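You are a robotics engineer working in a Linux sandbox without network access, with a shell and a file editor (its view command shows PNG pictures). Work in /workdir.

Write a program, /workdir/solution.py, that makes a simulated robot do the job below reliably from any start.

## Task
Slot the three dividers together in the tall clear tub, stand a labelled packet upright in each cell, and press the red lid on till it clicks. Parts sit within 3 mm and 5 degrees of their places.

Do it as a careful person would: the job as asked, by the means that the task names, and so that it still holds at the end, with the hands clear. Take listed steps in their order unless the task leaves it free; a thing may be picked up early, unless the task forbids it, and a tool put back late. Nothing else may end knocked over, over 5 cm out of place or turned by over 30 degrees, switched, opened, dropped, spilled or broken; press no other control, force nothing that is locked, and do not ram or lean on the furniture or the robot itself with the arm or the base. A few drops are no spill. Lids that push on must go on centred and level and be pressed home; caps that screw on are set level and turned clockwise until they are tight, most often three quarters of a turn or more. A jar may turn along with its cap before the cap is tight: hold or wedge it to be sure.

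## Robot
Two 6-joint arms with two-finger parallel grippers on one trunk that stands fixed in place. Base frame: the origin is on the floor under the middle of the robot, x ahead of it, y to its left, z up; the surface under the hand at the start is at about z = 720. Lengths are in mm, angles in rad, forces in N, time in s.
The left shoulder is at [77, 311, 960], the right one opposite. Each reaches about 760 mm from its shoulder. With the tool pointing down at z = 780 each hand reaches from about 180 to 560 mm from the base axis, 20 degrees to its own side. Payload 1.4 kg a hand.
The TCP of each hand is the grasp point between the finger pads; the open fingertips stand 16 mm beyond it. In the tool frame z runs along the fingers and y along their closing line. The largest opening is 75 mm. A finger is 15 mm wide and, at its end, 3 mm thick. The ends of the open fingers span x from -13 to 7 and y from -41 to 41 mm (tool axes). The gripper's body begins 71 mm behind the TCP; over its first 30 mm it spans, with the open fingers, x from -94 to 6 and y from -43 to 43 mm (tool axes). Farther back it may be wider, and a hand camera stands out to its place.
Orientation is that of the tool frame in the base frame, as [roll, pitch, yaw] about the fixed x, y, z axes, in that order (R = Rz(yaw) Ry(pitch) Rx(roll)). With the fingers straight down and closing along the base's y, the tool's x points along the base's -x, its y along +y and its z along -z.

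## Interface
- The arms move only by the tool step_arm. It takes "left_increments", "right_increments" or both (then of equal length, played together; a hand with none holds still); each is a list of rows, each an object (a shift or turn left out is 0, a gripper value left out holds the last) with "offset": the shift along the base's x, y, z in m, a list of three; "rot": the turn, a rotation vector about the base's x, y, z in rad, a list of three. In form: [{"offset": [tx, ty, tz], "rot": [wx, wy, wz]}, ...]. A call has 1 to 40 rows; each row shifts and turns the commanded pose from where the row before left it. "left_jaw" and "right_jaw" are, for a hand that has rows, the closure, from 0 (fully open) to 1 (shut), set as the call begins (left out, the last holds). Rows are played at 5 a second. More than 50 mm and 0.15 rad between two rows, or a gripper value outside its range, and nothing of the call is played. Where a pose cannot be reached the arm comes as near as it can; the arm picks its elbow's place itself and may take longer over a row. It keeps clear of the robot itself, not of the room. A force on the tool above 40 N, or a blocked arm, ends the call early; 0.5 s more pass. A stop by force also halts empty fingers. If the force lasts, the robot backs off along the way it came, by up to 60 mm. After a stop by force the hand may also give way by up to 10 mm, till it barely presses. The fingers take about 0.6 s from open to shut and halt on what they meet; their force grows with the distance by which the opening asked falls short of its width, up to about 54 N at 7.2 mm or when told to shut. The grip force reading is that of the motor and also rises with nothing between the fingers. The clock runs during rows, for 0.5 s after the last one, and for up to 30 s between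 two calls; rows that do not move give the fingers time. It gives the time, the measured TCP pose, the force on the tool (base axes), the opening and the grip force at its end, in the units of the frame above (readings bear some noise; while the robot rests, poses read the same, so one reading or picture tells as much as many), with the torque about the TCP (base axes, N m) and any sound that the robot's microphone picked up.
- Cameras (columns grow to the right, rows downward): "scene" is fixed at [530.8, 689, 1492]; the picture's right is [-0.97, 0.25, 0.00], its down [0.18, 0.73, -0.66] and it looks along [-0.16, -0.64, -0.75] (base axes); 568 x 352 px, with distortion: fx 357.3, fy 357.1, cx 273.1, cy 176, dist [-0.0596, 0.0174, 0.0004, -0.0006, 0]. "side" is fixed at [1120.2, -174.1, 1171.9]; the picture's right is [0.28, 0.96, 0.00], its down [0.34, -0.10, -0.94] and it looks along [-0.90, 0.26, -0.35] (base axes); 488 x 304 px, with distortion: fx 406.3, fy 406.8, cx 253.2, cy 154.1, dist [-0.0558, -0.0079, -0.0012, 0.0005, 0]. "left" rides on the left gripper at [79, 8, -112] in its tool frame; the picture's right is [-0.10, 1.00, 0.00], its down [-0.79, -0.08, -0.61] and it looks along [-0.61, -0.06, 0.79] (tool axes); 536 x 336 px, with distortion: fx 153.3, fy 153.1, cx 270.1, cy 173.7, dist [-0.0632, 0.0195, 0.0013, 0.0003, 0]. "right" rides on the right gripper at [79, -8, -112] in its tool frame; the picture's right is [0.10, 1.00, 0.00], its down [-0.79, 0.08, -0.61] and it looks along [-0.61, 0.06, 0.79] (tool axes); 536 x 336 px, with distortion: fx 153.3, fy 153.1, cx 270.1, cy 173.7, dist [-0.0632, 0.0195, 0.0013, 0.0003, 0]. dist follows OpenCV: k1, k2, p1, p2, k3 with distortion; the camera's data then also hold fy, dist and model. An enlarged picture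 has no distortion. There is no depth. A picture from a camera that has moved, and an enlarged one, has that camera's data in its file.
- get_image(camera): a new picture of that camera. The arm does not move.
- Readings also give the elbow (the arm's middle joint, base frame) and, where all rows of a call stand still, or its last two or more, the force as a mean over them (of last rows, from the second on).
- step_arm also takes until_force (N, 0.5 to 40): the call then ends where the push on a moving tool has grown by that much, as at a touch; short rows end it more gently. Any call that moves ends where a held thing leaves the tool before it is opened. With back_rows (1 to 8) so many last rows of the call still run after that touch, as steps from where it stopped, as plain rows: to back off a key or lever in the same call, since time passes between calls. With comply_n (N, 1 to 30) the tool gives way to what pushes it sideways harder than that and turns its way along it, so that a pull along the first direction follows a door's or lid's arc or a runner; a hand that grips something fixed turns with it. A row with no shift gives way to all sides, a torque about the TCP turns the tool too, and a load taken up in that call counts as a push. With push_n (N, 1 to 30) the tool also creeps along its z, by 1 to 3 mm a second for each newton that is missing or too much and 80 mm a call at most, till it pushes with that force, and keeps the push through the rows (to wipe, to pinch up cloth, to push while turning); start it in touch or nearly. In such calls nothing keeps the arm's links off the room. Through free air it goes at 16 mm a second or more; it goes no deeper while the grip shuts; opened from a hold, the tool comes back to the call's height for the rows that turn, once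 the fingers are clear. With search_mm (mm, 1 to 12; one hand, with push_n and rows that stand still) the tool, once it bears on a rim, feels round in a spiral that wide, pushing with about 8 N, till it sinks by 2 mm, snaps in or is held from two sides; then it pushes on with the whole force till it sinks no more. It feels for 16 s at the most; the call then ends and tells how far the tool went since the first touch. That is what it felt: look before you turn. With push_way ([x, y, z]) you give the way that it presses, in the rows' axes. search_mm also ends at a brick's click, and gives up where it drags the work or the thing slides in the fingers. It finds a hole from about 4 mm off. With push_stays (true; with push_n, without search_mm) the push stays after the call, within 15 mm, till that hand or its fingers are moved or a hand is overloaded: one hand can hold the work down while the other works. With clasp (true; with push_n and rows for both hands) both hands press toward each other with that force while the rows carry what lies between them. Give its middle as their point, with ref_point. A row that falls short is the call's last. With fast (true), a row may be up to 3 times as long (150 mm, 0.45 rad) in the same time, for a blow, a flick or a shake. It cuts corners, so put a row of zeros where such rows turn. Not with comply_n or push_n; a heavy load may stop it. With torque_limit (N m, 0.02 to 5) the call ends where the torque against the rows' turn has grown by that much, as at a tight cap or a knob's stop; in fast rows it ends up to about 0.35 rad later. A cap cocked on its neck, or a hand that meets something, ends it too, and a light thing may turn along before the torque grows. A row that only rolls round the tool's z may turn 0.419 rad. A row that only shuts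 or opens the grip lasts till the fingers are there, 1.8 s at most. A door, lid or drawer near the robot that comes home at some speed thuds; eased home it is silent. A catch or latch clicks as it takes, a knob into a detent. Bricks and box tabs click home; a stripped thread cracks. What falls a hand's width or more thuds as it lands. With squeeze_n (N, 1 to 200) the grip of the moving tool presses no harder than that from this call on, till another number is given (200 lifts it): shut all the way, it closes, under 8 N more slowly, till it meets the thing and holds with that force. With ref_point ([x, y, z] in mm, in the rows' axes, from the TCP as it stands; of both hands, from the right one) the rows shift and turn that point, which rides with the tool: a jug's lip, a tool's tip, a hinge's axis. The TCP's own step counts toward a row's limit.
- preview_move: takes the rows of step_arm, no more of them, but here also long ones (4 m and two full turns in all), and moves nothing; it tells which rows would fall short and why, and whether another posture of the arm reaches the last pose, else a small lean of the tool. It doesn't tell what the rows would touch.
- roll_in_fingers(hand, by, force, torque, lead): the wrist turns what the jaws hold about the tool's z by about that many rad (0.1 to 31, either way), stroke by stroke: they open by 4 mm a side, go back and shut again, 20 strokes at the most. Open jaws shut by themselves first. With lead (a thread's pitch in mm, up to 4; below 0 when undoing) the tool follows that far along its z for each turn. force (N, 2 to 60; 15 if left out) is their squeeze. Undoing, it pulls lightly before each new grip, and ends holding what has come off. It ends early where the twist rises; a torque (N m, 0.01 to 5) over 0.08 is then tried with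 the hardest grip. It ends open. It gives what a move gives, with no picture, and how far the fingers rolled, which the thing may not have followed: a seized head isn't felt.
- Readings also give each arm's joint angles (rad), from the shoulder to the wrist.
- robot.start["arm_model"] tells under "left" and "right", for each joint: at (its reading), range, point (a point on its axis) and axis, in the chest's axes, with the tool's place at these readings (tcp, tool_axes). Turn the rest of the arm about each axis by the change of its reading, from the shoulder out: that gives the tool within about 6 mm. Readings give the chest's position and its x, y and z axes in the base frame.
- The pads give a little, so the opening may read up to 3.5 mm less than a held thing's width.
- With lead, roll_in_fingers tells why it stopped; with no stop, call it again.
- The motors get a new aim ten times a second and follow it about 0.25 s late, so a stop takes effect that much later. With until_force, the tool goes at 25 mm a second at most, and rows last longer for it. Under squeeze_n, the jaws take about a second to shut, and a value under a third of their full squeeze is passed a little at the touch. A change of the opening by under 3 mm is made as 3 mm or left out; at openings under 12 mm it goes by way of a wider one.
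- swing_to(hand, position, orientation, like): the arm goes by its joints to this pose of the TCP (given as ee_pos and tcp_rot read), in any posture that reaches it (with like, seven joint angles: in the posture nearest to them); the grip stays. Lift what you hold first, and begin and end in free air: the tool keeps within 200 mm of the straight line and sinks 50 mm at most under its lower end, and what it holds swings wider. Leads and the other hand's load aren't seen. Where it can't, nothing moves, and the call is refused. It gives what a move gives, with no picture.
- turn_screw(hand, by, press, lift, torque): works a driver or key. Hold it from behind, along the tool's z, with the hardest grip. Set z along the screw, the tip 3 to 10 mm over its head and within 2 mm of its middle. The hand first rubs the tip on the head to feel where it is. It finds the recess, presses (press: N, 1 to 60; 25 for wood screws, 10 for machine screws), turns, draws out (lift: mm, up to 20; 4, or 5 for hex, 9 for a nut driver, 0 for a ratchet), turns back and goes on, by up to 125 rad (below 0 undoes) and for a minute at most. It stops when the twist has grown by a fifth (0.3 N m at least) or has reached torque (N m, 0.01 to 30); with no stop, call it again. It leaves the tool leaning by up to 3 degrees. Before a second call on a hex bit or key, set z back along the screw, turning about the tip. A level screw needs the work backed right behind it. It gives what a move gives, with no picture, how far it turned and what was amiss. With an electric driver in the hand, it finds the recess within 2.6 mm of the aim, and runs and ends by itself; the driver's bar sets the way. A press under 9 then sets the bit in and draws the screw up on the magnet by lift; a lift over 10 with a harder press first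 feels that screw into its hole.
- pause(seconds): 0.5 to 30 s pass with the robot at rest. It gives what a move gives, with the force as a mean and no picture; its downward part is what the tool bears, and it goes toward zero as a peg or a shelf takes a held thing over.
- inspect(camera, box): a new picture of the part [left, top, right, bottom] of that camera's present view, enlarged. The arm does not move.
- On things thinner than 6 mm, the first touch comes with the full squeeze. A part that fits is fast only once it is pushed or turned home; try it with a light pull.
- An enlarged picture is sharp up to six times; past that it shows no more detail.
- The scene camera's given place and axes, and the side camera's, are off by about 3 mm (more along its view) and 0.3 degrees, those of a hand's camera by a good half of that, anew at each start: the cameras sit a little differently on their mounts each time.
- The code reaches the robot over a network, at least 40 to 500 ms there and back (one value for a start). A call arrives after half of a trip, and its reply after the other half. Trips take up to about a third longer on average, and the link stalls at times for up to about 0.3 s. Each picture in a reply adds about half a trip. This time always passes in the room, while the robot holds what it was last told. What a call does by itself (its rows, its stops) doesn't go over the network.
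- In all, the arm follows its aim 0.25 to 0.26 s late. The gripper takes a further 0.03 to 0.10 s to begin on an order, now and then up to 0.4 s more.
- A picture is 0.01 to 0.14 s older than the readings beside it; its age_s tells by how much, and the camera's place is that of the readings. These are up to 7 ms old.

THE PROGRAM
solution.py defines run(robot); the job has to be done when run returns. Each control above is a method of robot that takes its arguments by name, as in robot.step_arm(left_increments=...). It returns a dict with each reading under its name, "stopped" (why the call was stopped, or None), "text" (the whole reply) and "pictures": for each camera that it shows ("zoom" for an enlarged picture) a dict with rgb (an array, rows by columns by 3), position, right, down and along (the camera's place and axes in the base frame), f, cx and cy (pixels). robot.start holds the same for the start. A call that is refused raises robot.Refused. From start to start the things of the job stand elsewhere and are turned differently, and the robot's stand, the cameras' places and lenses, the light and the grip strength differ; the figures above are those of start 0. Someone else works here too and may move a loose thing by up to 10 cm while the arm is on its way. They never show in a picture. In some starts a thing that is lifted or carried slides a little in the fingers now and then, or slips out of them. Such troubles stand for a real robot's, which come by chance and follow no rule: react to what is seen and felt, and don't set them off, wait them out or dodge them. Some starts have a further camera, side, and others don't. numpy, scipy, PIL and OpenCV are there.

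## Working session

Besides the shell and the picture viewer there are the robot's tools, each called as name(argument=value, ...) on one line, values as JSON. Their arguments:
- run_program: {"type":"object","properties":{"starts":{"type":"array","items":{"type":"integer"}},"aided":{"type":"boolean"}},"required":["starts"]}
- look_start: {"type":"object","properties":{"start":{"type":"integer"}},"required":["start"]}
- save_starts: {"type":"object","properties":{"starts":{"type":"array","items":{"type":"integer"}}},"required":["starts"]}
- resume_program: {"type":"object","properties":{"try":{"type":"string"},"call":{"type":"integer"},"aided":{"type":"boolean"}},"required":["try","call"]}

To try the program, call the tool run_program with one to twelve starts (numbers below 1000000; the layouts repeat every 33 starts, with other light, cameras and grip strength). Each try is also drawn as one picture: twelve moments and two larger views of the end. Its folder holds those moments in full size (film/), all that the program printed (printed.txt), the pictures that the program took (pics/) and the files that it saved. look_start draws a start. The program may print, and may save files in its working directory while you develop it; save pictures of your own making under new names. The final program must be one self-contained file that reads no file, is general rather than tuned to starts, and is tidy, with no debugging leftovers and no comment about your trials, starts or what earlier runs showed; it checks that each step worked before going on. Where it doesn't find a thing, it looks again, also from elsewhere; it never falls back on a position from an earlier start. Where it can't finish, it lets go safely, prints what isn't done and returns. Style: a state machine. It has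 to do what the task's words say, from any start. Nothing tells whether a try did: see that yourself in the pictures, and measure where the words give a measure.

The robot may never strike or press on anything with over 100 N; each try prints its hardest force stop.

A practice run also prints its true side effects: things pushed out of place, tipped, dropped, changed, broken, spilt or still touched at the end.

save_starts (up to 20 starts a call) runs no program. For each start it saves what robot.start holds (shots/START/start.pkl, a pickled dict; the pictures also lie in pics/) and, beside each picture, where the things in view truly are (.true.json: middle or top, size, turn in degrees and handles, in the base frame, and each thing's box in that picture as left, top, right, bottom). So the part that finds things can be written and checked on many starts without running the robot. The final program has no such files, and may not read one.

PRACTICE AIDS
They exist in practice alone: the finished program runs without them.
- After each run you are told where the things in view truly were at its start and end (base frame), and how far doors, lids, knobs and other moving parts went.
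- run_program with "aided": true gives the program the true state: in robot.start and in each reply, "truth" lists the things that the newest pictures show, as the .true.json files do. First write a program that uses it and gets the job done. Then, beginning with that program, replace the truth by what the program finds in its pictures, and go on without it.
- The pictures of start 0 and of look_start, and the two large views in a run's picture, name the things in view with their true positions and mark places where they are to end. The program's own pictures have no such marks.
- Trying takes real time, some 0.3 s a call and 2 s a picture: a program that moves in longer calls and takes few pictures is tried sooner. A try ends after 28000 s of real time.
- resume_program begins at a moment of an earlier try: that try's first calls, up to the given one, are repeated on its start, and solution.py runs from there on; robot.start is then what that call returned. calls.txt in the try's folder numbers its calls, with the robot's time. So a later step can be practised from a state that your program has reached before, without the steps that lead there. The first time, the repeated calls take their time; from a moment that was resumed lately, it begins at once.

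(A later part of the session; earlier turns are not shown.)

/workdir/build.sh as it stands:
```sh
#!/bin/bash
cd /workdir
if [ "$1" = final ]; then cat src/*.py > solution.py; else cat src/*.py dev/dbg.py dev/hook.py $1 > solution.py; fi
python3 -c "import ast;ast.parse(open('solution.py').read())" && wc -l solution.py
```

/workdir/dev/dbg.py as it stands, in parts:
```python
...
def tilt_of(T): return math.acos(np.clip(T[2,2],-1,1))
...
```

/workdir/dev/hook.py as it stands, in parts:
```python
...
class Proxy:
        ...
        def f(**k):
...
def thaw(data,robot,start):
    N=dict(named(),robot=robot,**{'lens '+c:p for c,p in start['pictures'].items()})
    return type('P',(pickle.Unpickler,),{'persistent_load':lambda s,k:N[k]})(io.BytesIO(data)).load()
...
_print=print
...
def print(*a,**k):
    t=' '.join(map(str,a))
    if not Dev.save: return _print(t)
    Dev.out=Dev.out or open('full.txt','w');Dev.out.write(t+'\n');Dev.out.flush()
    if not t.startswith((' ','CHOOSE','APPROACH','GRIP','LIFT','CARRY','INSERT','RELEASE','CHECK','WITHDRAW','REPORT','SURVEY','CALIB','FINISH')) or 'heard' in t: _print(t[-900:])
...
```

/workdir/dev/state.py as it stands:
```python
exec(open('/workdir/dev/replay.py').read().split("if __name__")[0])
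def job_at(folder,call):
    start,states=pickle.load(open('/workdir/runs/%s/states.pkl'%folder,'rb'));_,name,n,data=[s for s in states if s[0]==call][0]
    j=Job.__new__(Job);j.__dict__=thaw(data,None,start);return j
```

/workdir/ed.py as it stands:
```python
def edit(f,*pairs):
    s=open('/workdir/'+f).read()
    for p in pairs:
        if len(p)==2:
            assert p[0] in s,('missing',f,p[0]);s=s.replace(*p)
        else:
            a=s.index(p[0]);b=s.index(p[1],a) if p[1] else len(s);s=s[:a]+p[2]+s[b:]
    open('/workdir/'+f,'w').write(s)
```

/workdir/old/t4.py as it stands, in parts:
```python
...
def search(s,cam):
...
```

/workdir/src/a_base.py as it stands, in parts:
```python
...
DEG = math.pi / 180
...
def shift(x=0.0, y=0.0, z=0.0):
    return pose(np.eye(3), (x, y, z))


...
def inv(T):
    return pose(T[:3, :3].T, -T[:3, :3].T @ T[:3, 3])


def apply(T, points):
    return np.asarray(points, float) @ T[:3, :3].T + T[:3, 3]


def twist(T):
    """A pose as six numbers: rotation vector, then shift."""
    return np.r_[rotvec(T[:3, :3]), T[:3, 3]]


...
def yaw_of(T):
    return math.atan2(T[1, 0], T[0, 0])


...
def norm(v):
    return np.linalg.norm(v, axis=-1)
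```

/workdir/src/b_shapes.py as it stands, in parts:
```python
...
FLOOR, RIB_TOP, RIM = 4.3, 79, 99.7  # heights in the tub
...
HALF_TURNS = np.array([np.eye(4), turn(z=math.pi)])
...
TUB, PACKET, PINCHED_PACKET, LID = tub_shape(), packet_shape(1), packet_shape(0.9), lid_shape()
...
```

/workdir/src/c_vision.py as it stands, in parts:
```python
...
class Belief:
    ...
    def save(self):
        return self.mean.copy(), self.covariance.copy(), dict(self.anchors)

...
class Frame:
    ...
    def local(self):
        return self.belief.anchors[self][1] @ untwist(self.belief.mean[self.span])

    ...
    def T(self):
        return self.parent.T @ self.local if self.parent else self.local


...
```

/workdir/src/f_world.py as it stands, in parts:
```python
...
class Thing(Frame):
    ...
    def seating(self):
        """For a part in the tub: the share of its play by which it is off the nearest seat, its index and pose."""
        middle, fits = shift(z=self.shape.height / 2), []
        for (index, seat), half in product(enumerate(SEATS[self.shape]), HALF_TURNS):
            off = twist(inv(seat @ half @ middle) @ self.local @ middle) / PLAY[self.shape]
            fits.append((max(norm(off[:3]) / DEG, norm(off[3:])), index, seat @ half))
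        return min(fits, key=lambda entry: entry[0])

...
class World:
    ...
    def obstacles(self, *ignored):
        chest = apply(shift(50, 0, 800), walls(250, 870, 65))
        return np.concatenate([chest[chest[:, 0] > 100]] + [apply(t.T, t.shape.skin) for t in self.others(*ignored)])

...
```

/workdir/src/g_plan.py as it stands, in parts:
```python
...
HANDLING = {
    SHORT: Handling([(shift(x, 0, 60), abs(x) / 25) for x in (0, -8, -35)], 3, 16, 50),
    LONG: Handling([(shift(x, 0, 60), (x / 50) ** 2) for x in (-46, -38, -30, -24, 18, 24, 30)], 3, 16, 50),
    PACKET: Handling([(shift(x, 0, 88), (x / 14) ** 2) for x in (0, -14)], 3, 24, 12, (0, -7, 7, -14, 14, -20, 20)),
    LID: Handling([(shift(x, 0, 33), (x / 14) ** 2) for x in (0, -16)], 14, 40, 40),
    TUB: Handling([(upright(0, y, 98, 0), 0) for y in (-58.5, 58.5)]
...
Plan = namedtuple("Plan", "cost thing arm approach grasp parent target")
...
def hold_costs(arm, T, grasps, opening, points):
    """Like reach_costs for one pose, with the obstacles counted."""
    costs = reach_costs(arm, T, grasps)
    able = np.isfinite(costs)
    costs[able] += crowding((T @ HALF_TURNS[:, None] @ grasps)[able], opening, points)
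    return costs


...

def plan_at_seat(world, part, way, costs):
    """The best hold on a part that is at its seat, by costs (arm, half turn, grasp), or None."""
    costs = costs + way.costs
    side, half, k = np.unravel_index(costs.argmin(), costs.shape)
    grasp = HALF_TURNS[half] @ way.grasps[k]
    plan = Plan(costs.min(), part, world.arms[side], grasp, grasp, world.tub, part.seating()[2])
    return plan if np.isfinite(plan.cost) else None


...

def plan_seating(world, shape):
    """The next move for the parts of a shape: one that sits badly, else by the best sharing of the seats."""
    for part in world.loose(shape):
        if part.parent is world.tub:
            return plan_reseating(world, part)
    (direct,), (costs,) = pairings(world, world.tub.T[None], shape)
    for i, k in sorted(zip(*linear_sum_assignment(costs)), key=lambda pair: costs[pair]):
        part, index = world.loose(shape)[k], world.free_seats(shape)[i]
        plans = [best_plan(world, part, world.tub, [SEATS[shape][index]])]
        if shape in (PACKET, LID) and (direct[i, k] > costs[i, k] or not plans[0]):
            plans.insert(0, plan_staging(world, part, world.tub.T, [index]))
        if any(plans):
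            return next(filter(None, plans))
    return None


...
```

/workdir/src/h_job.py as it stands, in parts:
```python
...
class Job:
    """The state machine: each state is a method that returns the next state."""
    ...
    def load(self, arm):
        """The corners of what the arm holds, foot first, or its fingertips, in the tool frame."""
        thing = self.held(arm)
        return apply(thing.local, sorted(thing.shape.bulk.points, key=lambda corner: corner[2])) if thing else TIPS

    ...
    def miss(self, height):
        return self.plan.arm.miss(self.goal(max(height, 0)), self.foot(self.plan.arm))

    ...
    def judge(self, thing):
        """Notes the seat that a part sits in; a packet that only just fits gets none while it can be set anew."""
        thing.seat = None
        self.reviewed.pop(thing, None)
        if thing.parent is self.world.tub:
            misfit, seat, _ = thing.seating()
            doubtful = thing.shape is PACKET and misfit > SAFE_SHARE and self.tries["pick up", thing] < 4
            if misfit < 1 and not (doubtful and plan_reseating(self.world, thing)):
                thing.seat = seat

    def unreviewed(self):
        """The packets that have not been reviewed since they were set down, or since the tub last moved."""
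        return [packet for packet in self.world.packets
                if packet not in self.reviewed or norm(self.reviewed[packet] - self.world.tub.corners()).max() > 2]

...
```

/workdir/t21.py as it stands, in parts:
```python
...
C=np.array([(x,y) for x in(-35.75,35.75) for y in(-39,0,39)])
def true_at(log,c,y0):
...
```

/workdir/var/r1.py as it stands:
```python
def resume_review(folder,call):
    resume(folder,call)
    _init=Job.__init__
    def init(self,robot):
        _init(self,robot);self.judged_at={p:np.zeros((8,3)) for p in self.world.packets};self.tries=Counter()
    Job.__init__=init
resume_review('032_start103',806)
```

```bash
cd /workdir; python3 truth.py 043; cat > t22.py <<'EOF'
"""believed (before / after review) vs true packet offsets"""
exec(open('t21.py').read().split('\nA=[]')[0])
A=[]
for d in sorted(sum([glob.glob('runs/%s*'%a) for a in sys.argv[1:]],[])):
    start,S=pickle.load(open(d+'/states.pkl','rb'));log=pickle.load(open(d+'/log.pkl','rb'))
    for a,s in zip(S,S[1:]):
        if a[1]!='review': continue
        i=Job.__new__(Job);i.__dict__=thaw(a[3],None,start);j=Job.__new__(Job);j.__dict__=thaw(s[3],None,start)
        D,_=true_at(log,s[0],yaw_of(j.world.tub.T)/DEG)
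        for p,q in zip(i.world.packets,j.world.packets):
            if p in i.unreviewed():
                k=q.seating()[1];r=[apply(t.local,(0,0,44))[:2]-C[k] for t in (p,q)]+[D[k]];A.append(r)
                off=twist(inv(q.seating()[2]@shift(z=44))@q.local@shift(z=44))/U
                if q.seat is None or norm(D[k])>1.7: _print(d[9:],a[0],k,' '.join('(%.1f,%.1f)'%tuple(x) for x in r),off.round(1),'redo'*(q.seat is None))
A=np.array(A);_print(len(A),'rms error check',np.sqrt(((A[:,0]-A[:,2])**2).mean(0)).round(2),'review',np.sqrt(((A[:,1]-A[:,2])**2).mean(0)).round(2),'both',np.sqrt(((A[:,:2].mean(1)-A[:,2])**2).mean(0)).round(2))
EOF
python3 t22.py 043; grep -E "STOPPED|TEXT|^APPROACH" runs/043_start254/full.txt | cut -c1-130 | tail -14
```

```text
043_start249  1.6 0.3 1.5 0.9 1.4 0.3
043_start250  0.6 1.7 1.5 1.2 2.2 1.5
043_start251  1.4 0.9 0.4 0.4 0.1 1.1
043_start252  1.5 0.1 1.2 1.1 0.7 2.2
043_start254  0.9 0.8 0.8 1.2 0.6 1.5
043_start257  1.0 2.2 1.8 2.4 2.0 1.7
36 mean [-0.22 -0.13] std [1.09 0.74]
start250 515 4 (-0.9,-0.8) (-1.2,-1.2) (-1.2,-0.6) [ 0.4 -0.   0.2  1.2  1.2  0.4] redo
start250 617 4 (-0.1,-1.2) (-0.3,-1.4) (-0.4,-1.8) [0.3 0.  0.  0.3 1.4 0.3] 
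start251 489 5 (-0.8,-0.9) (-1.5,-1.1) (-1.2,-0.5) [-0.1  0.  -0.1 -1.5 -1.1  0.1] redo
start252 479 0 (1.5,-0.2) (1.7,-0.4) (1.3,-0.4) [-0.1 -0.1  0.  -1.7  0.4 -0.1] redo
start252 479 4 (-1.0,0.3) (-1.7,0.1) (-2.4,0.3) [ 0.3 -0.  -0.1 -1.7  0.1  0.2] redo
start252 624 4 (-1.3,0.6) (-2.1,0.5) (-2.4,0.6) [ 0.4 -0.   0.4 -2.1  0.5  0.2] redo
start252 688 4 (-1.4,0.2) (-2.0,0.2) (-2.3,-0.4) [ 0.5 -0.1  0.8 -2.   0.2  0.2] redo
start252 750 4 (-1.0,-0.5) (-1.7,-0.6) (-2.3,-0.4) [ 0.5 -0.   0.2 -1.7 -0.6  0.2] 
start257 580 5 (0.7,0.2) (1.2,0.2) (2.2,-0.1) [ 0.4  0.1 -0.4  1.2  0.2  0.4] 
start257 580 2 (1.3,0.0) (1.9,-0.1) (2.0,-0.1) [ 0.1  0.1  0.3  1.9 -0.1  0.2] redo
start257 580 3 (0.2,-1.2) (1.2,-1.0) (2.2,-0.9) [-0.2 -0.   0.3 -1.2  1.   0.2] 
start257 683 2 (0.9,-0.4) (1.3,-0.6) (2.0,-0.1) [ 0.1  0.1  0.3  1.3 -0.6  0.2] 
43 rms error check [0.8  0.37] review [0.45 0.38] both [0.61 0.37]
APPROACH c255 596s packet right cost 0.1 at [ 492. -406.] grasp [ 0.  0. 88.] tilt 20 to [36.  0.  4.]
APPROACH c305 703s packet right cost 0.4 at [ 411. -411.] grasp [ 0.  0. 88.] tilt 10 to [-36.  39.   4.]
APPROACH c349 797s packet right cost 0.4 at [ 393. -313.] grasp [ 0.  0. 88.] tilt 10 to [36. 39.  4.]
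APPROACH c393 896s packet right cost 2.6 at [ 594. -331.] grasp [ 0.  0. 88.] tilt 35 to [ 36. -39.   4.]
APPROACH c469 1084s packet right cost 2.5 at [ 551. -161.] grasp [ 0.  0. 88.] tilt 15 to [ 36. -39.   4.]
APPROACH c531 1214s packet right cost 2.5 at [ 552. -161.] grasp [ 0.  0. 88.] tilt 15 to [ 36. -39.   4.]
APPROACH c574 1306s packet right cost 5.8 at [ 603. -415.] grasp [ 0.  0. 88.] tilt 25 to [-36. -39.   4.]
APPROACH c591 1331s packet right cost 5.9 at [ 604. -414.] grasp [ 0.  0. 88.] tilt 25 to [-36. -39.   4.]
APPROACH c692 1523s lid left cost 4.1 at [551. 142.] grasp [ 0.  0. 33.] tilt 25 to [525. 120. 720.]
APPROACH c733 1622s lid right cost 3.4 at [524. 120.] grasp [16. -0. 33.] tilt 40 to [ 0.  0. 91.]
   STOPPED 752 stopped in row 11 (right hand): the held thing left the tool; the commanded pose is now the measured one
   TEXT 752 stopped in row 11 (right hand): the held thing left the tool; the commanded pose is now the measured one
APPROACH c759 1684s lid right cost 3.1 at [520. 111.] grasp [ 0.  0. 33.] tilt 40 to [ 0.  0. 91.]
   TEXT 811 heard: snap
```

```bash
cd /workdir; cat > t23.py <<'EOF'
"""packet offsets: believed and true when released, believed and true at the check"""
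exec(open('t21.py').read().split('\nA=[]')[0])
A=[]
for d in sorted(sum([glob.glob('runs/%s*'%a) for a in sys.argv[1:]],[])):
    start,S=pickle.load(open(d+'/states.pkl','rb'));log=pickle.load(open(d+'/log.pkl','rb'))
    if not start.get('truth'): continue
    for a,s in zip(S,S[3:]):
        if (a[1],s[1])!=('release','choose'): continue
        i=Job.__new__(Job);i.__dict__=thaw(a[3],None,start)
        if i.plan.thing.shape is not PACKET or not i.plan.parent: continue
        j=Job.__new__(Job);j.__dict__=thaw(s[3],None,start);p,q=i.plan.thing,j.plan.thing;k=q.seating()[1];y=yaw_of(j.world.tub.T)/DEG
        L=inv(i.world.tub.T)@p.T;cam=i.world.cameras[1+i.world.arms.index(i.plan.arm)];e=apply(inv(i.world.tub.T),cam.T[:3,3])[:2]-C[k];sg=np.sign(e[0])
        r=np.array([apply(L,(0,0,44))[:2]-C[k],true_at(log,a[0],y)[0][k],apply(q.local,(0,0,44))[:2]-C[k],true_at(log,s[0],y)[0][k],L[:2,3]-C[k]])*sg
        A.append(np.r_[r.ravel(),L[2,3]-FLOOR,180-tilt_of(i.plan.grasp)/DEG,C[k]*sg,int(d.split('start')[1])])
        if abs(r[3,0])>1.9: _print(d[5:],a[0],k,' '.join('(%.1f,%.1f)'%tuple(x) for x in r),A[-1][10:14].round(1))
A=np.array(A);A=A[~np.isnan(A).any(1)];np.save('pk4.npy',A);R=A[:,:10].reshape(-1,5,2)
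_print(len(A),'x toward the camera; held believed, held true, check believed, check true, held foot believed');_print('mean',R.mean(0).round(2).tolist(),'\nstd',R.std(0).round(2).tolist())
for n,D in (('held err',R[:,1]-R[:,0]),('release move',R[:,3]-R[:,1]),('check err',R[:,3]-R[:,2]),('end - foot',R[:,3]-R[:,4])): _print(n,D.mean(0).round(2),D.std(0).round(2))
EOF
python3 t23.py 026 036 037 039 043
```

```text
026_start100 437 5 (0.2,0.1) (-1.0,0.0) (-0.7,0.2) (-1.9,0.4) (0.2,-0.3) [ 1.6 10.  35.8 39. ]
026_start104 483 4 (1.2,0.1) (1.0,-0.8) (1.6,0.2) (2.0,0.1) (1.5,0.3) [  1.4  40.  -35.8  -0. ]
026_start108 486 1 (-0.8,0.0) (-1.0,0.8) (-1.5,0.2) (-1.9,0.5) (-0.8,0.1) [  2.   35.  -35.8   0. ]
036_start242 304 4 (0.7,-0.3) (1.6,0.3) (1.6,0.2) (2.5,0.7) (0.7,-0.5) [  4.3  25.  -35.8  -0. ]
037_start144 531 2 (-0.5,0.3) (-1.9,-0.4) (-1.3,-0.4) (-1.9,-0.4) (-0.7,0.3) [  0.8  20.   35.8 -39. ]
037_start144 634 3 (1.1,-0.7) (1.2,-0.9) (1.4,-1.1) (2.1,-1.4) (1.4,-0.7) [  0.7  25.  -35.8  39. ]
039_start229 385 0 (1.1,-0.3) (1.2,0.2) (1.6,0.3) (2.2,0.2) (1.2,-0.2) [ 1.5 10.  35.8 39. ]
043_start252 299 4 (0.4,-0.7) (1.4,-0.5) (1.0,-0.3) (2.4,-0.3) (0.3,-0.4) [  0.8  10.  -35.8  -0. ]
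043_start252 618 4 (0.3,-0.6) (1.5,-0.7) (1.3,-0.6) (2.4,-0.6) (0.4,-0.7) [  1.4  10.  -35.8  -0. ]
043_start252 682 4 (0.7,-0.4) (1.3,0.3) (1.4,-0.2) (2.3,0.4) (0.8,-0.3) [  0.8  10.  -35.8  -0. ]
043_start252 744 4 (0.1,0.1) (1.3,0.3) (1.0,0.5) (2.3,0.4) (0.3,0.2) [  1.   10.  -35.8  -0. ]
043_start257 327 2 (-0.3,0.2) (-2.3,0.0) (-1.3,-0.0) (-2.3,0.0) (-0.2,0.2) [  1.6  10.   35.8 -39. ]
043_start257 421 5 (0.2,-0.7) (-1.3,-0.8) (-0.7,-0.2) (-2.5,0.1) (0.3,-0.7) [  1.2  20.  -35.8 -39. ]
043_start257 574 3 (0.2,0.9) (-1.2,1.0) (-0.2,1.2) (-2.2,0.9) (0.3,0.9) [  2.4  30.  -35.8  39. ]
043_start257 677 2 (-0.7,0.5) (-2.0,0.1) (-0.9,0.4) (-2.0,0.1) (-0.6,0.6) [  1.9  10.   35.8 -39. ]
188 x toward the camera; held believed, held true, check believed, check true, held foot believed
mean [[0.09, -0.13], [0.14, -0.17], [0.18, -0.19], [0.19, -0.21], [0.09, -0.1]] 
std [[0.54, 0.5], [0.82, 0.73], [0.74, 0.74], [1.02, 0.98], [0.58, 0.57]]
held err [ 0.05 -0.04] [0.66 0.52]
release move [ 0.05 -0.04] [0.57 0.54]
check err [ 0.01 -0.02] [0.6  0.42]
end - foot [ 0.1  -0.11] [0.85 0.8 ]
```

```bash
cd /workdir; python3 - <<'EOF'
import numpy as np,re
A=np.load('pk4.npy');R=A[:,:10].reshape(-1,5,2);h=A[:,10]
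for lo,hi in ((-9,0.5),(0.5,1),(1,1.5),(1.5,2),(2,2.7),(2.7,3.5),(3.5,9)):
    m=(h>=lo)&(h<hi);f=lambda D:np.sqrt((D[m]**2).mean(0)).round(2)
    print(lo,hi,m.sum(),'end',f(R[:,3]),'held err',f(R[:,1]-R[:,0]),'release',f(R[:,3]-R[:,1]),'end-foot',f(R[:,3]-R[:,4]))
print('corr held err vs release move',[np.corrcoef((R[:,1]-R[:,0])[:,i],(R[:,3]-R[:,1])[:,i])[0,1].round(2) for i in (0,1)])
for d,c in (('043_start252',618),('043_start252',682),('043_start257',677),('043_start257',421)):
    s=open('runs/%s/full.txt'%d).read();s=s[:s.index('\nRELEASE c%d '%c)];s=s[s.rindex('\nLIFT'):];print('==',d,c)
    for l in s.split('\n'):
        l=l.strip()
        if l.startswith(('lower','settle')): print('  ',l,end=';')
        if l.startswith('look'):
            E=[np.array(e.split(),float) for e in re.findall(r'err \[([^\]]*)\]',l)];print(' rel.err',(E[0]-E[-1]).round(1),re.search(r'tilt \S+',l).group(0),re.search(r'\(.*?\)',l).group(0),end=' ')
        if l.startswith('misfit'): print(re.sub(r' +',' ',l.split('gap')[0]+l[l.index('slid'):]))
EOF
```

```text
-9 0.5 16 end [0.85 1.  ] held err [0.69 0.5 ] release [0.41 0.46] end-foot [0.75 0.74]
0.5 1 41 end [1.04 0.99] held err [0.59 0.58] release [0.38 0.52] end-foot [0.7  0.84]
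1 1.5 47 end [1.05 1.14] held err [0.65 0.53] release [0.61 0.6 ] end-foot [0.89 0.88]
1.5 2 49 end [1.03 0.85] held err [0.71 0.44] release [0.69 0.55] end-foot [0.89 0.73]
2 2.7 25 end [1.04 1.15] held err [0.59 0.6 ] release [0.65 0.54] end-foot [0.95 0.89]
2.7 3.5 6 end [0.87 0.77] held err [0.75 0.45] release [0.39 0.33] end-foot [0.54 0.45]
3.5 9 4 end [1.59 0.45] held err [0.97 0.52] release [0.53 0.47] end-foot [1.32 0.59]
corr held err vs release move [np.float64(-0.05), np.float64(0.15)]
== 043_start252 618
 rel.err [0. 0. 0.] tilt 0.4/0 (s0.56/26 r0.64/35 l0.77/14) misfit [ 0.3 -0. -0.3 -2. 1.1 105.7] slid [ 0. 0.1 0. 0. -0. -2.3]
 rel.err [0.  1.6 0.5] tilt 0.4/0 (s0.49/18 r0.64/20 l0.75/12) misfit [ -0.1 -0.5 0.2 1.6 -0.1 107.2] slid [ 0.2 0.6 0.1 1.1 -0. -1.2]
   lower 105: 1.8 2.4 in 0;   settle 1.8 2.4 -> 1.8 2.4 in 0; rel.err [0.2 1.4 0.7] tilt 0.5/0 (s0.49/17 r0.59/18 l0.75/12) misfit [ -0.1 -0.5 0.2 2.5 -0. 107.4] slid [ 0.2 0.6 0.1 1.7 -0. -1. ]
   lower 74: 0.4 -0.1 in 1;   settle 0.4 -0.1 -> 0.4 -0.1 in 0; rel.err [0.4 1.4 0.3] tilt 0.1/0 (s0.54/19 r0.61/18 l0.77/14) misfit [-0. -0. -0.1 0. 0.4 74. ] slid [ 0.3 0.6 0. 1.5 -0. -1. ]
   lower 52: 0.4 -1.0 in 1; rel.err [-0.6  1.7  0.3] tilt 0.1/0 (s0.50/21 r0.61/18 l0.77/14) misfit [ 0. -0.1 -0.1 0.3 0.4 51. ] slid [ 0.4 0.6 -0. 1.6 -0. -1. ]
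   lower 2: 1.0 -0.3 in 1;   settle 1.0 -0.3 -> 1.0 -0.3 in 0; rel.err [-0.1  1.1  0.7] tilt 0.3/1 (s0.32/19 r0.54/17 l0.60/7) misfit [ 0.1 0.2 -0. -0.4 0.7 1.4] slid [ 0.4 0.5 0. 1.4 -0. -1.2]
== 043_start252 682
 rel.err [0. 0. 0.] tilt 0.7/0 (s0.56/25 r0.68/36 l0.76/14) misfit [ 0.6 -0.2 0.5 -1. 0.8 106.5] slid [ 0.2 0.2 0. -0.7 0. -1.5]
 rel.err [-0.5  1.   0.3] tilt 0.2/0 (s0.51/17 r0.68/21 l0.76/12) misfit [ 0.1 -0.2 -0. -0.2 0.3 105. ] slid [ 0.3 0.6 0. -0.2 0. -1.1]
   lower 105: 0.2 0.1 in 0;   settle 0.2 0.1 -> 0.2 0.1 in 0; rel.err [ 0.2  0.9 -0.1] tilt 0.4/0 (s0.50/17 r0.70/20 l0.77/12) misfit [ 0.2 -0.3 -0.1 -0.3 0.7 104.5] slid [ 0.4 0.7 -0. -0.5 0. -1.4]
   lower 74: 0.3 -0.5 in 1;   settle 0.3 -0.5 -> 0.3 -0.5 in 0; rel.err [-0.1  1.   0.2] tilt 0.3/0 (s0.56/20 r0.69/20 l0.77/14) misfit [ 0.1 -0.1 0. 0.7 0.1 73.9] slid [ 0.4 0.7 -0. -0. 0. -1. ]
   lower 52: 0.9 -0.1 in 1; rel.err [-0.2  1.   0.5] tilt 0.3/1 (s0.56/21 r0.67/20 l0.77/14) misfit [ 0.2 -0.1 0. 0.5 1.1 52.2] slid [ 0.4 0.7 -0.1 0.4 0. -0.7]
   lower 2: 0.6 -1.0 in 1;   settle 0.6 -1.0 -> 0.6 -1.0 in 0; rel.err [0.1 0.7 0.1] tilt 0.2/1 (s0.32/18 r0.60/19 l0.60/7) misfit [-0.1 0.1 0. -0.8 0.3 0.8] slid [ 0.5 0.7 0. 0.2 0. -0.9]
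== 043_start257 677
 rel.err [0. 0. 0.] tilt 0.2/0 (s0.75/23 r0.72/35 l0.76/13) misfit [ 0.1 0.2 0.4 2.7 -1.3 104.3] slid [ 0.3 -0.3 0.1 0.7 -0. -1.1]
 rel.err [-0.6 -0.3  0.3] tilt 0.4/0 (s0.65/13 r0.70/29 l0.66/11) misfit [ 0.1 0.4 -0.1 -1.8 -0.2 102.1] slid [ 0.2 -0.4 0.1 0.5 -0.1 -0.3]
   lower 105: 1.8 -2.7 in 0;   settle 1.8 -2.7 -> 1.8 -2.7 in 0; rel.err [-0.6 -0.4  0.2] tilt 0.4/0 (s0.67/13 r0.71/29 l0.68/11) misfit [ 0.1 0.3 -0. -1.8 -0.2 101.9] slid [ 0.3 -0.4 0.1 0.5 -0.1 -0.5]
   lower 74: 0.6 1.3 in 1;   settle 0.6 1.3 -> 0.6 1.3 in 0; rel.err [-0.2 -0.6 -0.1] tilt 0.2/0 (s0.67/14 r0.71/30 l0.66/12) misfit [ 0.2 -0.1 -0.1 -0.8 0.5 75.6] slid [ 0.3 -0.3 0.1 0.4 -0. -0.3]
   lower 52: 1.4 -1.8 in 1; rel.err [-0.5 -1.3  0.6] tilt 0.1/0 (s0.69/14 r0.72/29 l0.66/13) misfit [-0. -0.1 -0. -0.5 0.8 50.3] slid [ 0.2 -0.3 0.1 0.4 -0. -0.3]
   lower 2: 0.4 -0.7 in 1;   settle 0.4 -0.7 -> 0.4 -0.7 in 0; rel.err [ 0.  -1.3  0.2] tilt 0.2/0 (s0.44/10 r0.46/25 l0.48/10) misfit [-0.1 0.1 0.1 0.6 -0.6 1.9] slid [ 0.2 -0.3 0.2 0.6 -0. -0.2]
== 043_start257 421
 rel.err [0. 0. 0.] tilt 0.5/0 (s0.78/25 r0.71/38 l0.72/11) misfit [ 0.3 0.4 -10.2 -302.3 -49.8 106.7] slid [ 0.4 -0.1 -0.1 0.8 -0. -0.2]
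 rel.err [-0.5 -0.1 -0.2] tilt 1.0/2 (s0.62/10 r0.64/23 l0.71/13) misfit [ -0.8 -0.7 -0. 3.8 -3.1 109.6] slid [ 0.4 -0. -0.2 1.1 -0. 1.5]
   lower 105: 3.0 -3.0 in 1;   settle 3.0 -3.0 -> 1.4 2.3 in 1; rel.err [-0.7 -0.8  0.3] tilt 0.3/1 (s0.65/10 r0.66/23 l0.60/13) misfit [ -0.2 -0.2 -0.2 -0.5 -1. 106. ] slid [ 0.3 -0. -0.2 0.3 -0. 1.1]
   lower 74: 2.0 -0.9 in 1;   settle 2.0 -0.9 -> 1.3 0.6 in 1; rel.err [-0.2 -1.2  0.9] tilt 0.4/0 (s0.62/11 r0.63/23 l0.50/14) misfit [ 0. 0.4 0.1 -1.4 0.6 74.6] slid [ 0.3 -0. -0.2 -0. -0. 1.8]
   lower 52: 1.6 -0.3 in 1; rel.err [-0.7 -1.6  1. ] tilt 0.5/0 (s0.62/11 r0.66/23 l0.49/14) misfit [ 0.3 0.3 0. -0.9 1.3 52.7] slid [ 0.3 -0. -0.2 0.1 -0. 2.6]
   lower 2: 3.2 -1.6 in 1;   settle 3.2 -1.6 -> 0.8 -0.6 in 2; rel.err [-0.2 -1.2  0.5] tilt 0.1/0 (s0.57/12 r0.54/18 l0.39/14) misfit [ 0.1 0.1 0.2 -0.3 0.7 1.2] slid [ 0.3 -0. -0.1 0.2 -0. 2.5]
```

```bash
cd /workdir; cat > t24.py <<'EOF'
"""offset after a second try against the believed offset before it"""
exec(open('t21.py').read().split('\nA=[]')[0])
A=[]
for d in sorted(sum([glob.glob('runs/%s*'%a) for a in sys.argv[1:]],[])):
    if not os.path.exists(d+'/states.pkl'): continue
    start,S=pickle.load(open(d+'/states.pkl','rb'));log=pickle.load(open(d+'/log.pkl','rb'));b=None
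    if not start.get('truth'): continue
    for a,s in zip(S,S[1:]):
        if s[1]=='approach':
            j=Job.__new__(Job);j.__dict__=thaw(s[3],None,start);q=j.plan.thing;b=None
            if q.shape is PACKET and q.parent: k=q.seating()[1];b=apply(q.local,(0,0,44))[:2]-C[k]
        if (a[1],s[1])==('check','choose') and b is not None and norm(b)<3.5:
            t=true_at(log,s[0],yaw_of(j.world.tub.T)/DEG)[0][k];A.append((b,t));_print(d[5:],k,'(%.1f,%.1f) -> (%.1f,%.1f)'%(*b,*t));b=None
A=np.array(A);_print('slope',(A[:,0]*A[:,1]).sum()/(A[:,0]**2).sum(),[(g,np.sqrt(((A[:,1]-g*A[:,0])**2).sum(1).mean()).round(2)) for g in (0,.3,.5,.7)])
EOF
python3 t24.py 024 026 027 036 037 039 040 043
```

```text
026_start111 0 (-1.2,1.8) -> (-1.3,2.1)
037_start144 4 (-1.2,1.4) -> (0.7,1.2)
037_start144 3 (-1.4,1.1) -> (0.5,-0.1)
039_start210 4 (-1.4,1.2) -> (-0.9,2.3)
040_start243 2 (-0.3,1.9) -> (1.0,0.5)
043_start250 4 (-1.2,-1.2) -> (-0.4,-1.8)
043_start251 5 (-1.5,-1.1) -> (-1.2,-0.5)
043_start252 0 (1.7,-0.4) -> (0.0,1.6)
043_start252 4 (-1.7,0.1) -> (-2.4,0.6)
043_start252 4 (-2.1,0.5) -> (-2.3,-0.4)
043_start252 4 (-2.0,0.2) -> (-2.3,-0.4)
043_start254 3 (-1.5,1.2) -> (-1.4,-0.4)
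043_start254 3 (-2.1,-0.2) -> (-0.5,0.5)
043_start257 3 (-1.7,0.6) -> (2.2,-0.9)
043_start257 2 (1.9,-0.1) -> (2.0,-0.1)
slope 0.5539488399958569 [(0, np.float64(1.88)), (0.3, np.float64(1.63)), (0.5, np.float64(1.56)), (0.7, np.float64(1.58))]
```

```bash
cd /workdir; python3 - <<'EOF'
from ed import edit
edit('src/g_plan.py',("def plan_at_seat(","def plan_seating(",'''def plan_at_seat(world, part, way, costs, aim_off=(0, 0)):
    """The best hold on a part that is at its seat, by costs (arm, half turn, grasp), or None."""
    costs = costs + way.costs
    side, half, k = np.unravel_index(costs.argmin(), costs.shape)
    grasp = HALF_TURNS[half] @ way.grasps[k]
    plan = Plan(costs.min(), part, world.arms[side], grasp, grasp, world.tub, shift(*aim_off) @ part.seating()[2])
    return plan if np.isfinite(plan.cost) else None


def plan_reseating(world, part):
    """A new try for a part that sits badly. The hand must not lean sideways, which would wedge it in the tub.

    Nothing guides a packet and errors of sight partly repeat, so it is aimed against half of its miss.
    """
    way, seat, points = HANDLING[part.shape], part.seating()[2], world.obstacles(part)
    costs = [hold_costs(arm, world.tub.T @ seat, way.grasps, way.width, points) for arm in world.arms]
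    aim_off = (seat - part.local)[:2, 3].clip(-2, 2) / 2 if part.shape is PACKET else (0, 0)
    return plan_at_seat(world, part, way, costs, aim_off)


'''))
edit('src/h_job.py',('self.tries["pick up", thing] < 4','self.tries["pick up", thing] < 5'))
EOF
awk 'length>120{print FILENAME": "FNR}' src/*.py; grep -E "^(CHOOSE|REVIEW) c479" runs/043_start252/full.txt; echo "resume('043_start252',479)" > var/r1.py; ./build.sh var/r1.py
```

```text
CHOOSE c479 1194s
REVIEW c479 1194s
1811 solution.py
```

resume_program(try="043_start252", call=479, aided=true)

```text
start 252: the program ran to its end; ended at 1314 s after 238 calls; force stops 0; side effects: none; picture: runs/044_start252/film.png
truly, at the start (base frame, mm): tall clear tub middle [397.0, -93.0, 770.0], turned -99.0 degrees; short divider middle [456.0, 49.0, 766.0], turned 6.0 degrees; long divider middle [453.0, 77.0, 766.0], turned 6.0 degrees; long divider middle [459.0, 21.0, 766.0], turned 6.0 degrees; yellow label packet middle [442.0, -284.0, 764.0], turned 21.0 degrees; yellow label packet middle [269.0, -193.0, 764.0], turned -117.0 degrees; yellow label packet middle [298.0, -288.0, 764.0], turned -24.0 degrees; yellow label packet middle [485.0, -353.0, 764.0], turned 174.0 degrees; yellow label packet middle [348.0, -209.0, 764.0], turned 1.0 degrees; yellow label packet middle [260.0, -8.0, 764.0], turned -86.0 degrees; red tub lid middle [391.0, 246.0, 736.0], turned 166.0 degrees; flour scoop middle [550.0, -230.0, 736.0], turned -86.0 degrees; small zip bag middle [535.0, 252.0, 722.0]; clear tub middle [601.0, 539.0, 747.0], turned -90.0 degrees; kitchen scale tare button middle [624.0, -115.0, 739.0], slid to -0.0 (shut 0.0, open 2.0)
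truly, at the end (base frame, mm): tall clear tub middle [395.0, -90.0, 770.0], turned -99.0 degrees; short divider middle [396.0, -90.0, 756.0], turned -8.0 degrees; long divider middle [377.0, -88.0, 756.0], turned -99.0 degrees; long divider middle [414.0, -93.0, 756.0], turned 81.0 degrees; yellow label packet middle [439.0, -62.0, 768.0], turned 81.0 degrees; yellow label packet middle [362.0, -49.0, 768.0], turned -99.0 degrees; yellow label packet middle [428.0, -132.0, 768.0], turned 81.0 degrees; yellow label packet middle [351.0, -120.0, 768.0], turned -99.0 degrees; yellow label packet middle [390.0, -126.0, 768.0], turned 81.0 degrees; yellow label packet middle [401.0, -56.0, 768.0], turned -99.0 degrees; red tub lid middle [395.0, -90.0, 827.0], turned 81.0 degrees; small zip bag middle [535.0, 252.0, 722.0]; flour scoop middle [550.0, -230.0, 736.0], turned -86.0 degrees; small zip bag middle [530.0, 142.0, 722.0]
truly, parts that move: kitchen scale tare button slides from 0 (shut) to 2 (open) mm: -0 at the start, -0 to -0 on the way, -0 at the end
REVIEW c479 946s
REVIEW c629 1236s
PRESS c697 1355s
   TEXT 709 heard: snap
Done: three dividers and six packets are in the tub, and the lid has clicked home.
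END c717 1398s
```

```bash
cd /workdir; python3 truth.py 044; python3 t24.py 044; ./build.sh final; cp solution.py old/final_d.py; awk 'length>120{print FILENAME": "FNR}' solution.py; grep -n -i -E "truth|pickle|open\(|imwrite|start [0-9]|trial|debug|TODO" solution.py
```

```text
044_start252  1.2 0.3 0.7 0.6 0.5 1.1
6 mean [-0.16  0.08] std [0.74 0.28]
044_start252 0 (1.8,-0.4) -> (-0.8,0.5)
044_start252 4 (-1.8,0.3) -> (-0.3,-0.1)
slope -0.1691817106827764 [(0, np.float64(0.71)), (0.3, np.float64(1.06)), (0.5, np.float64(1.37)), (0.7, np.float64(1.69))]
1695 solution.py
```

```bash
cd /workdir; cmp solution.py old/final_d.py && echo same
```

```text
same
```

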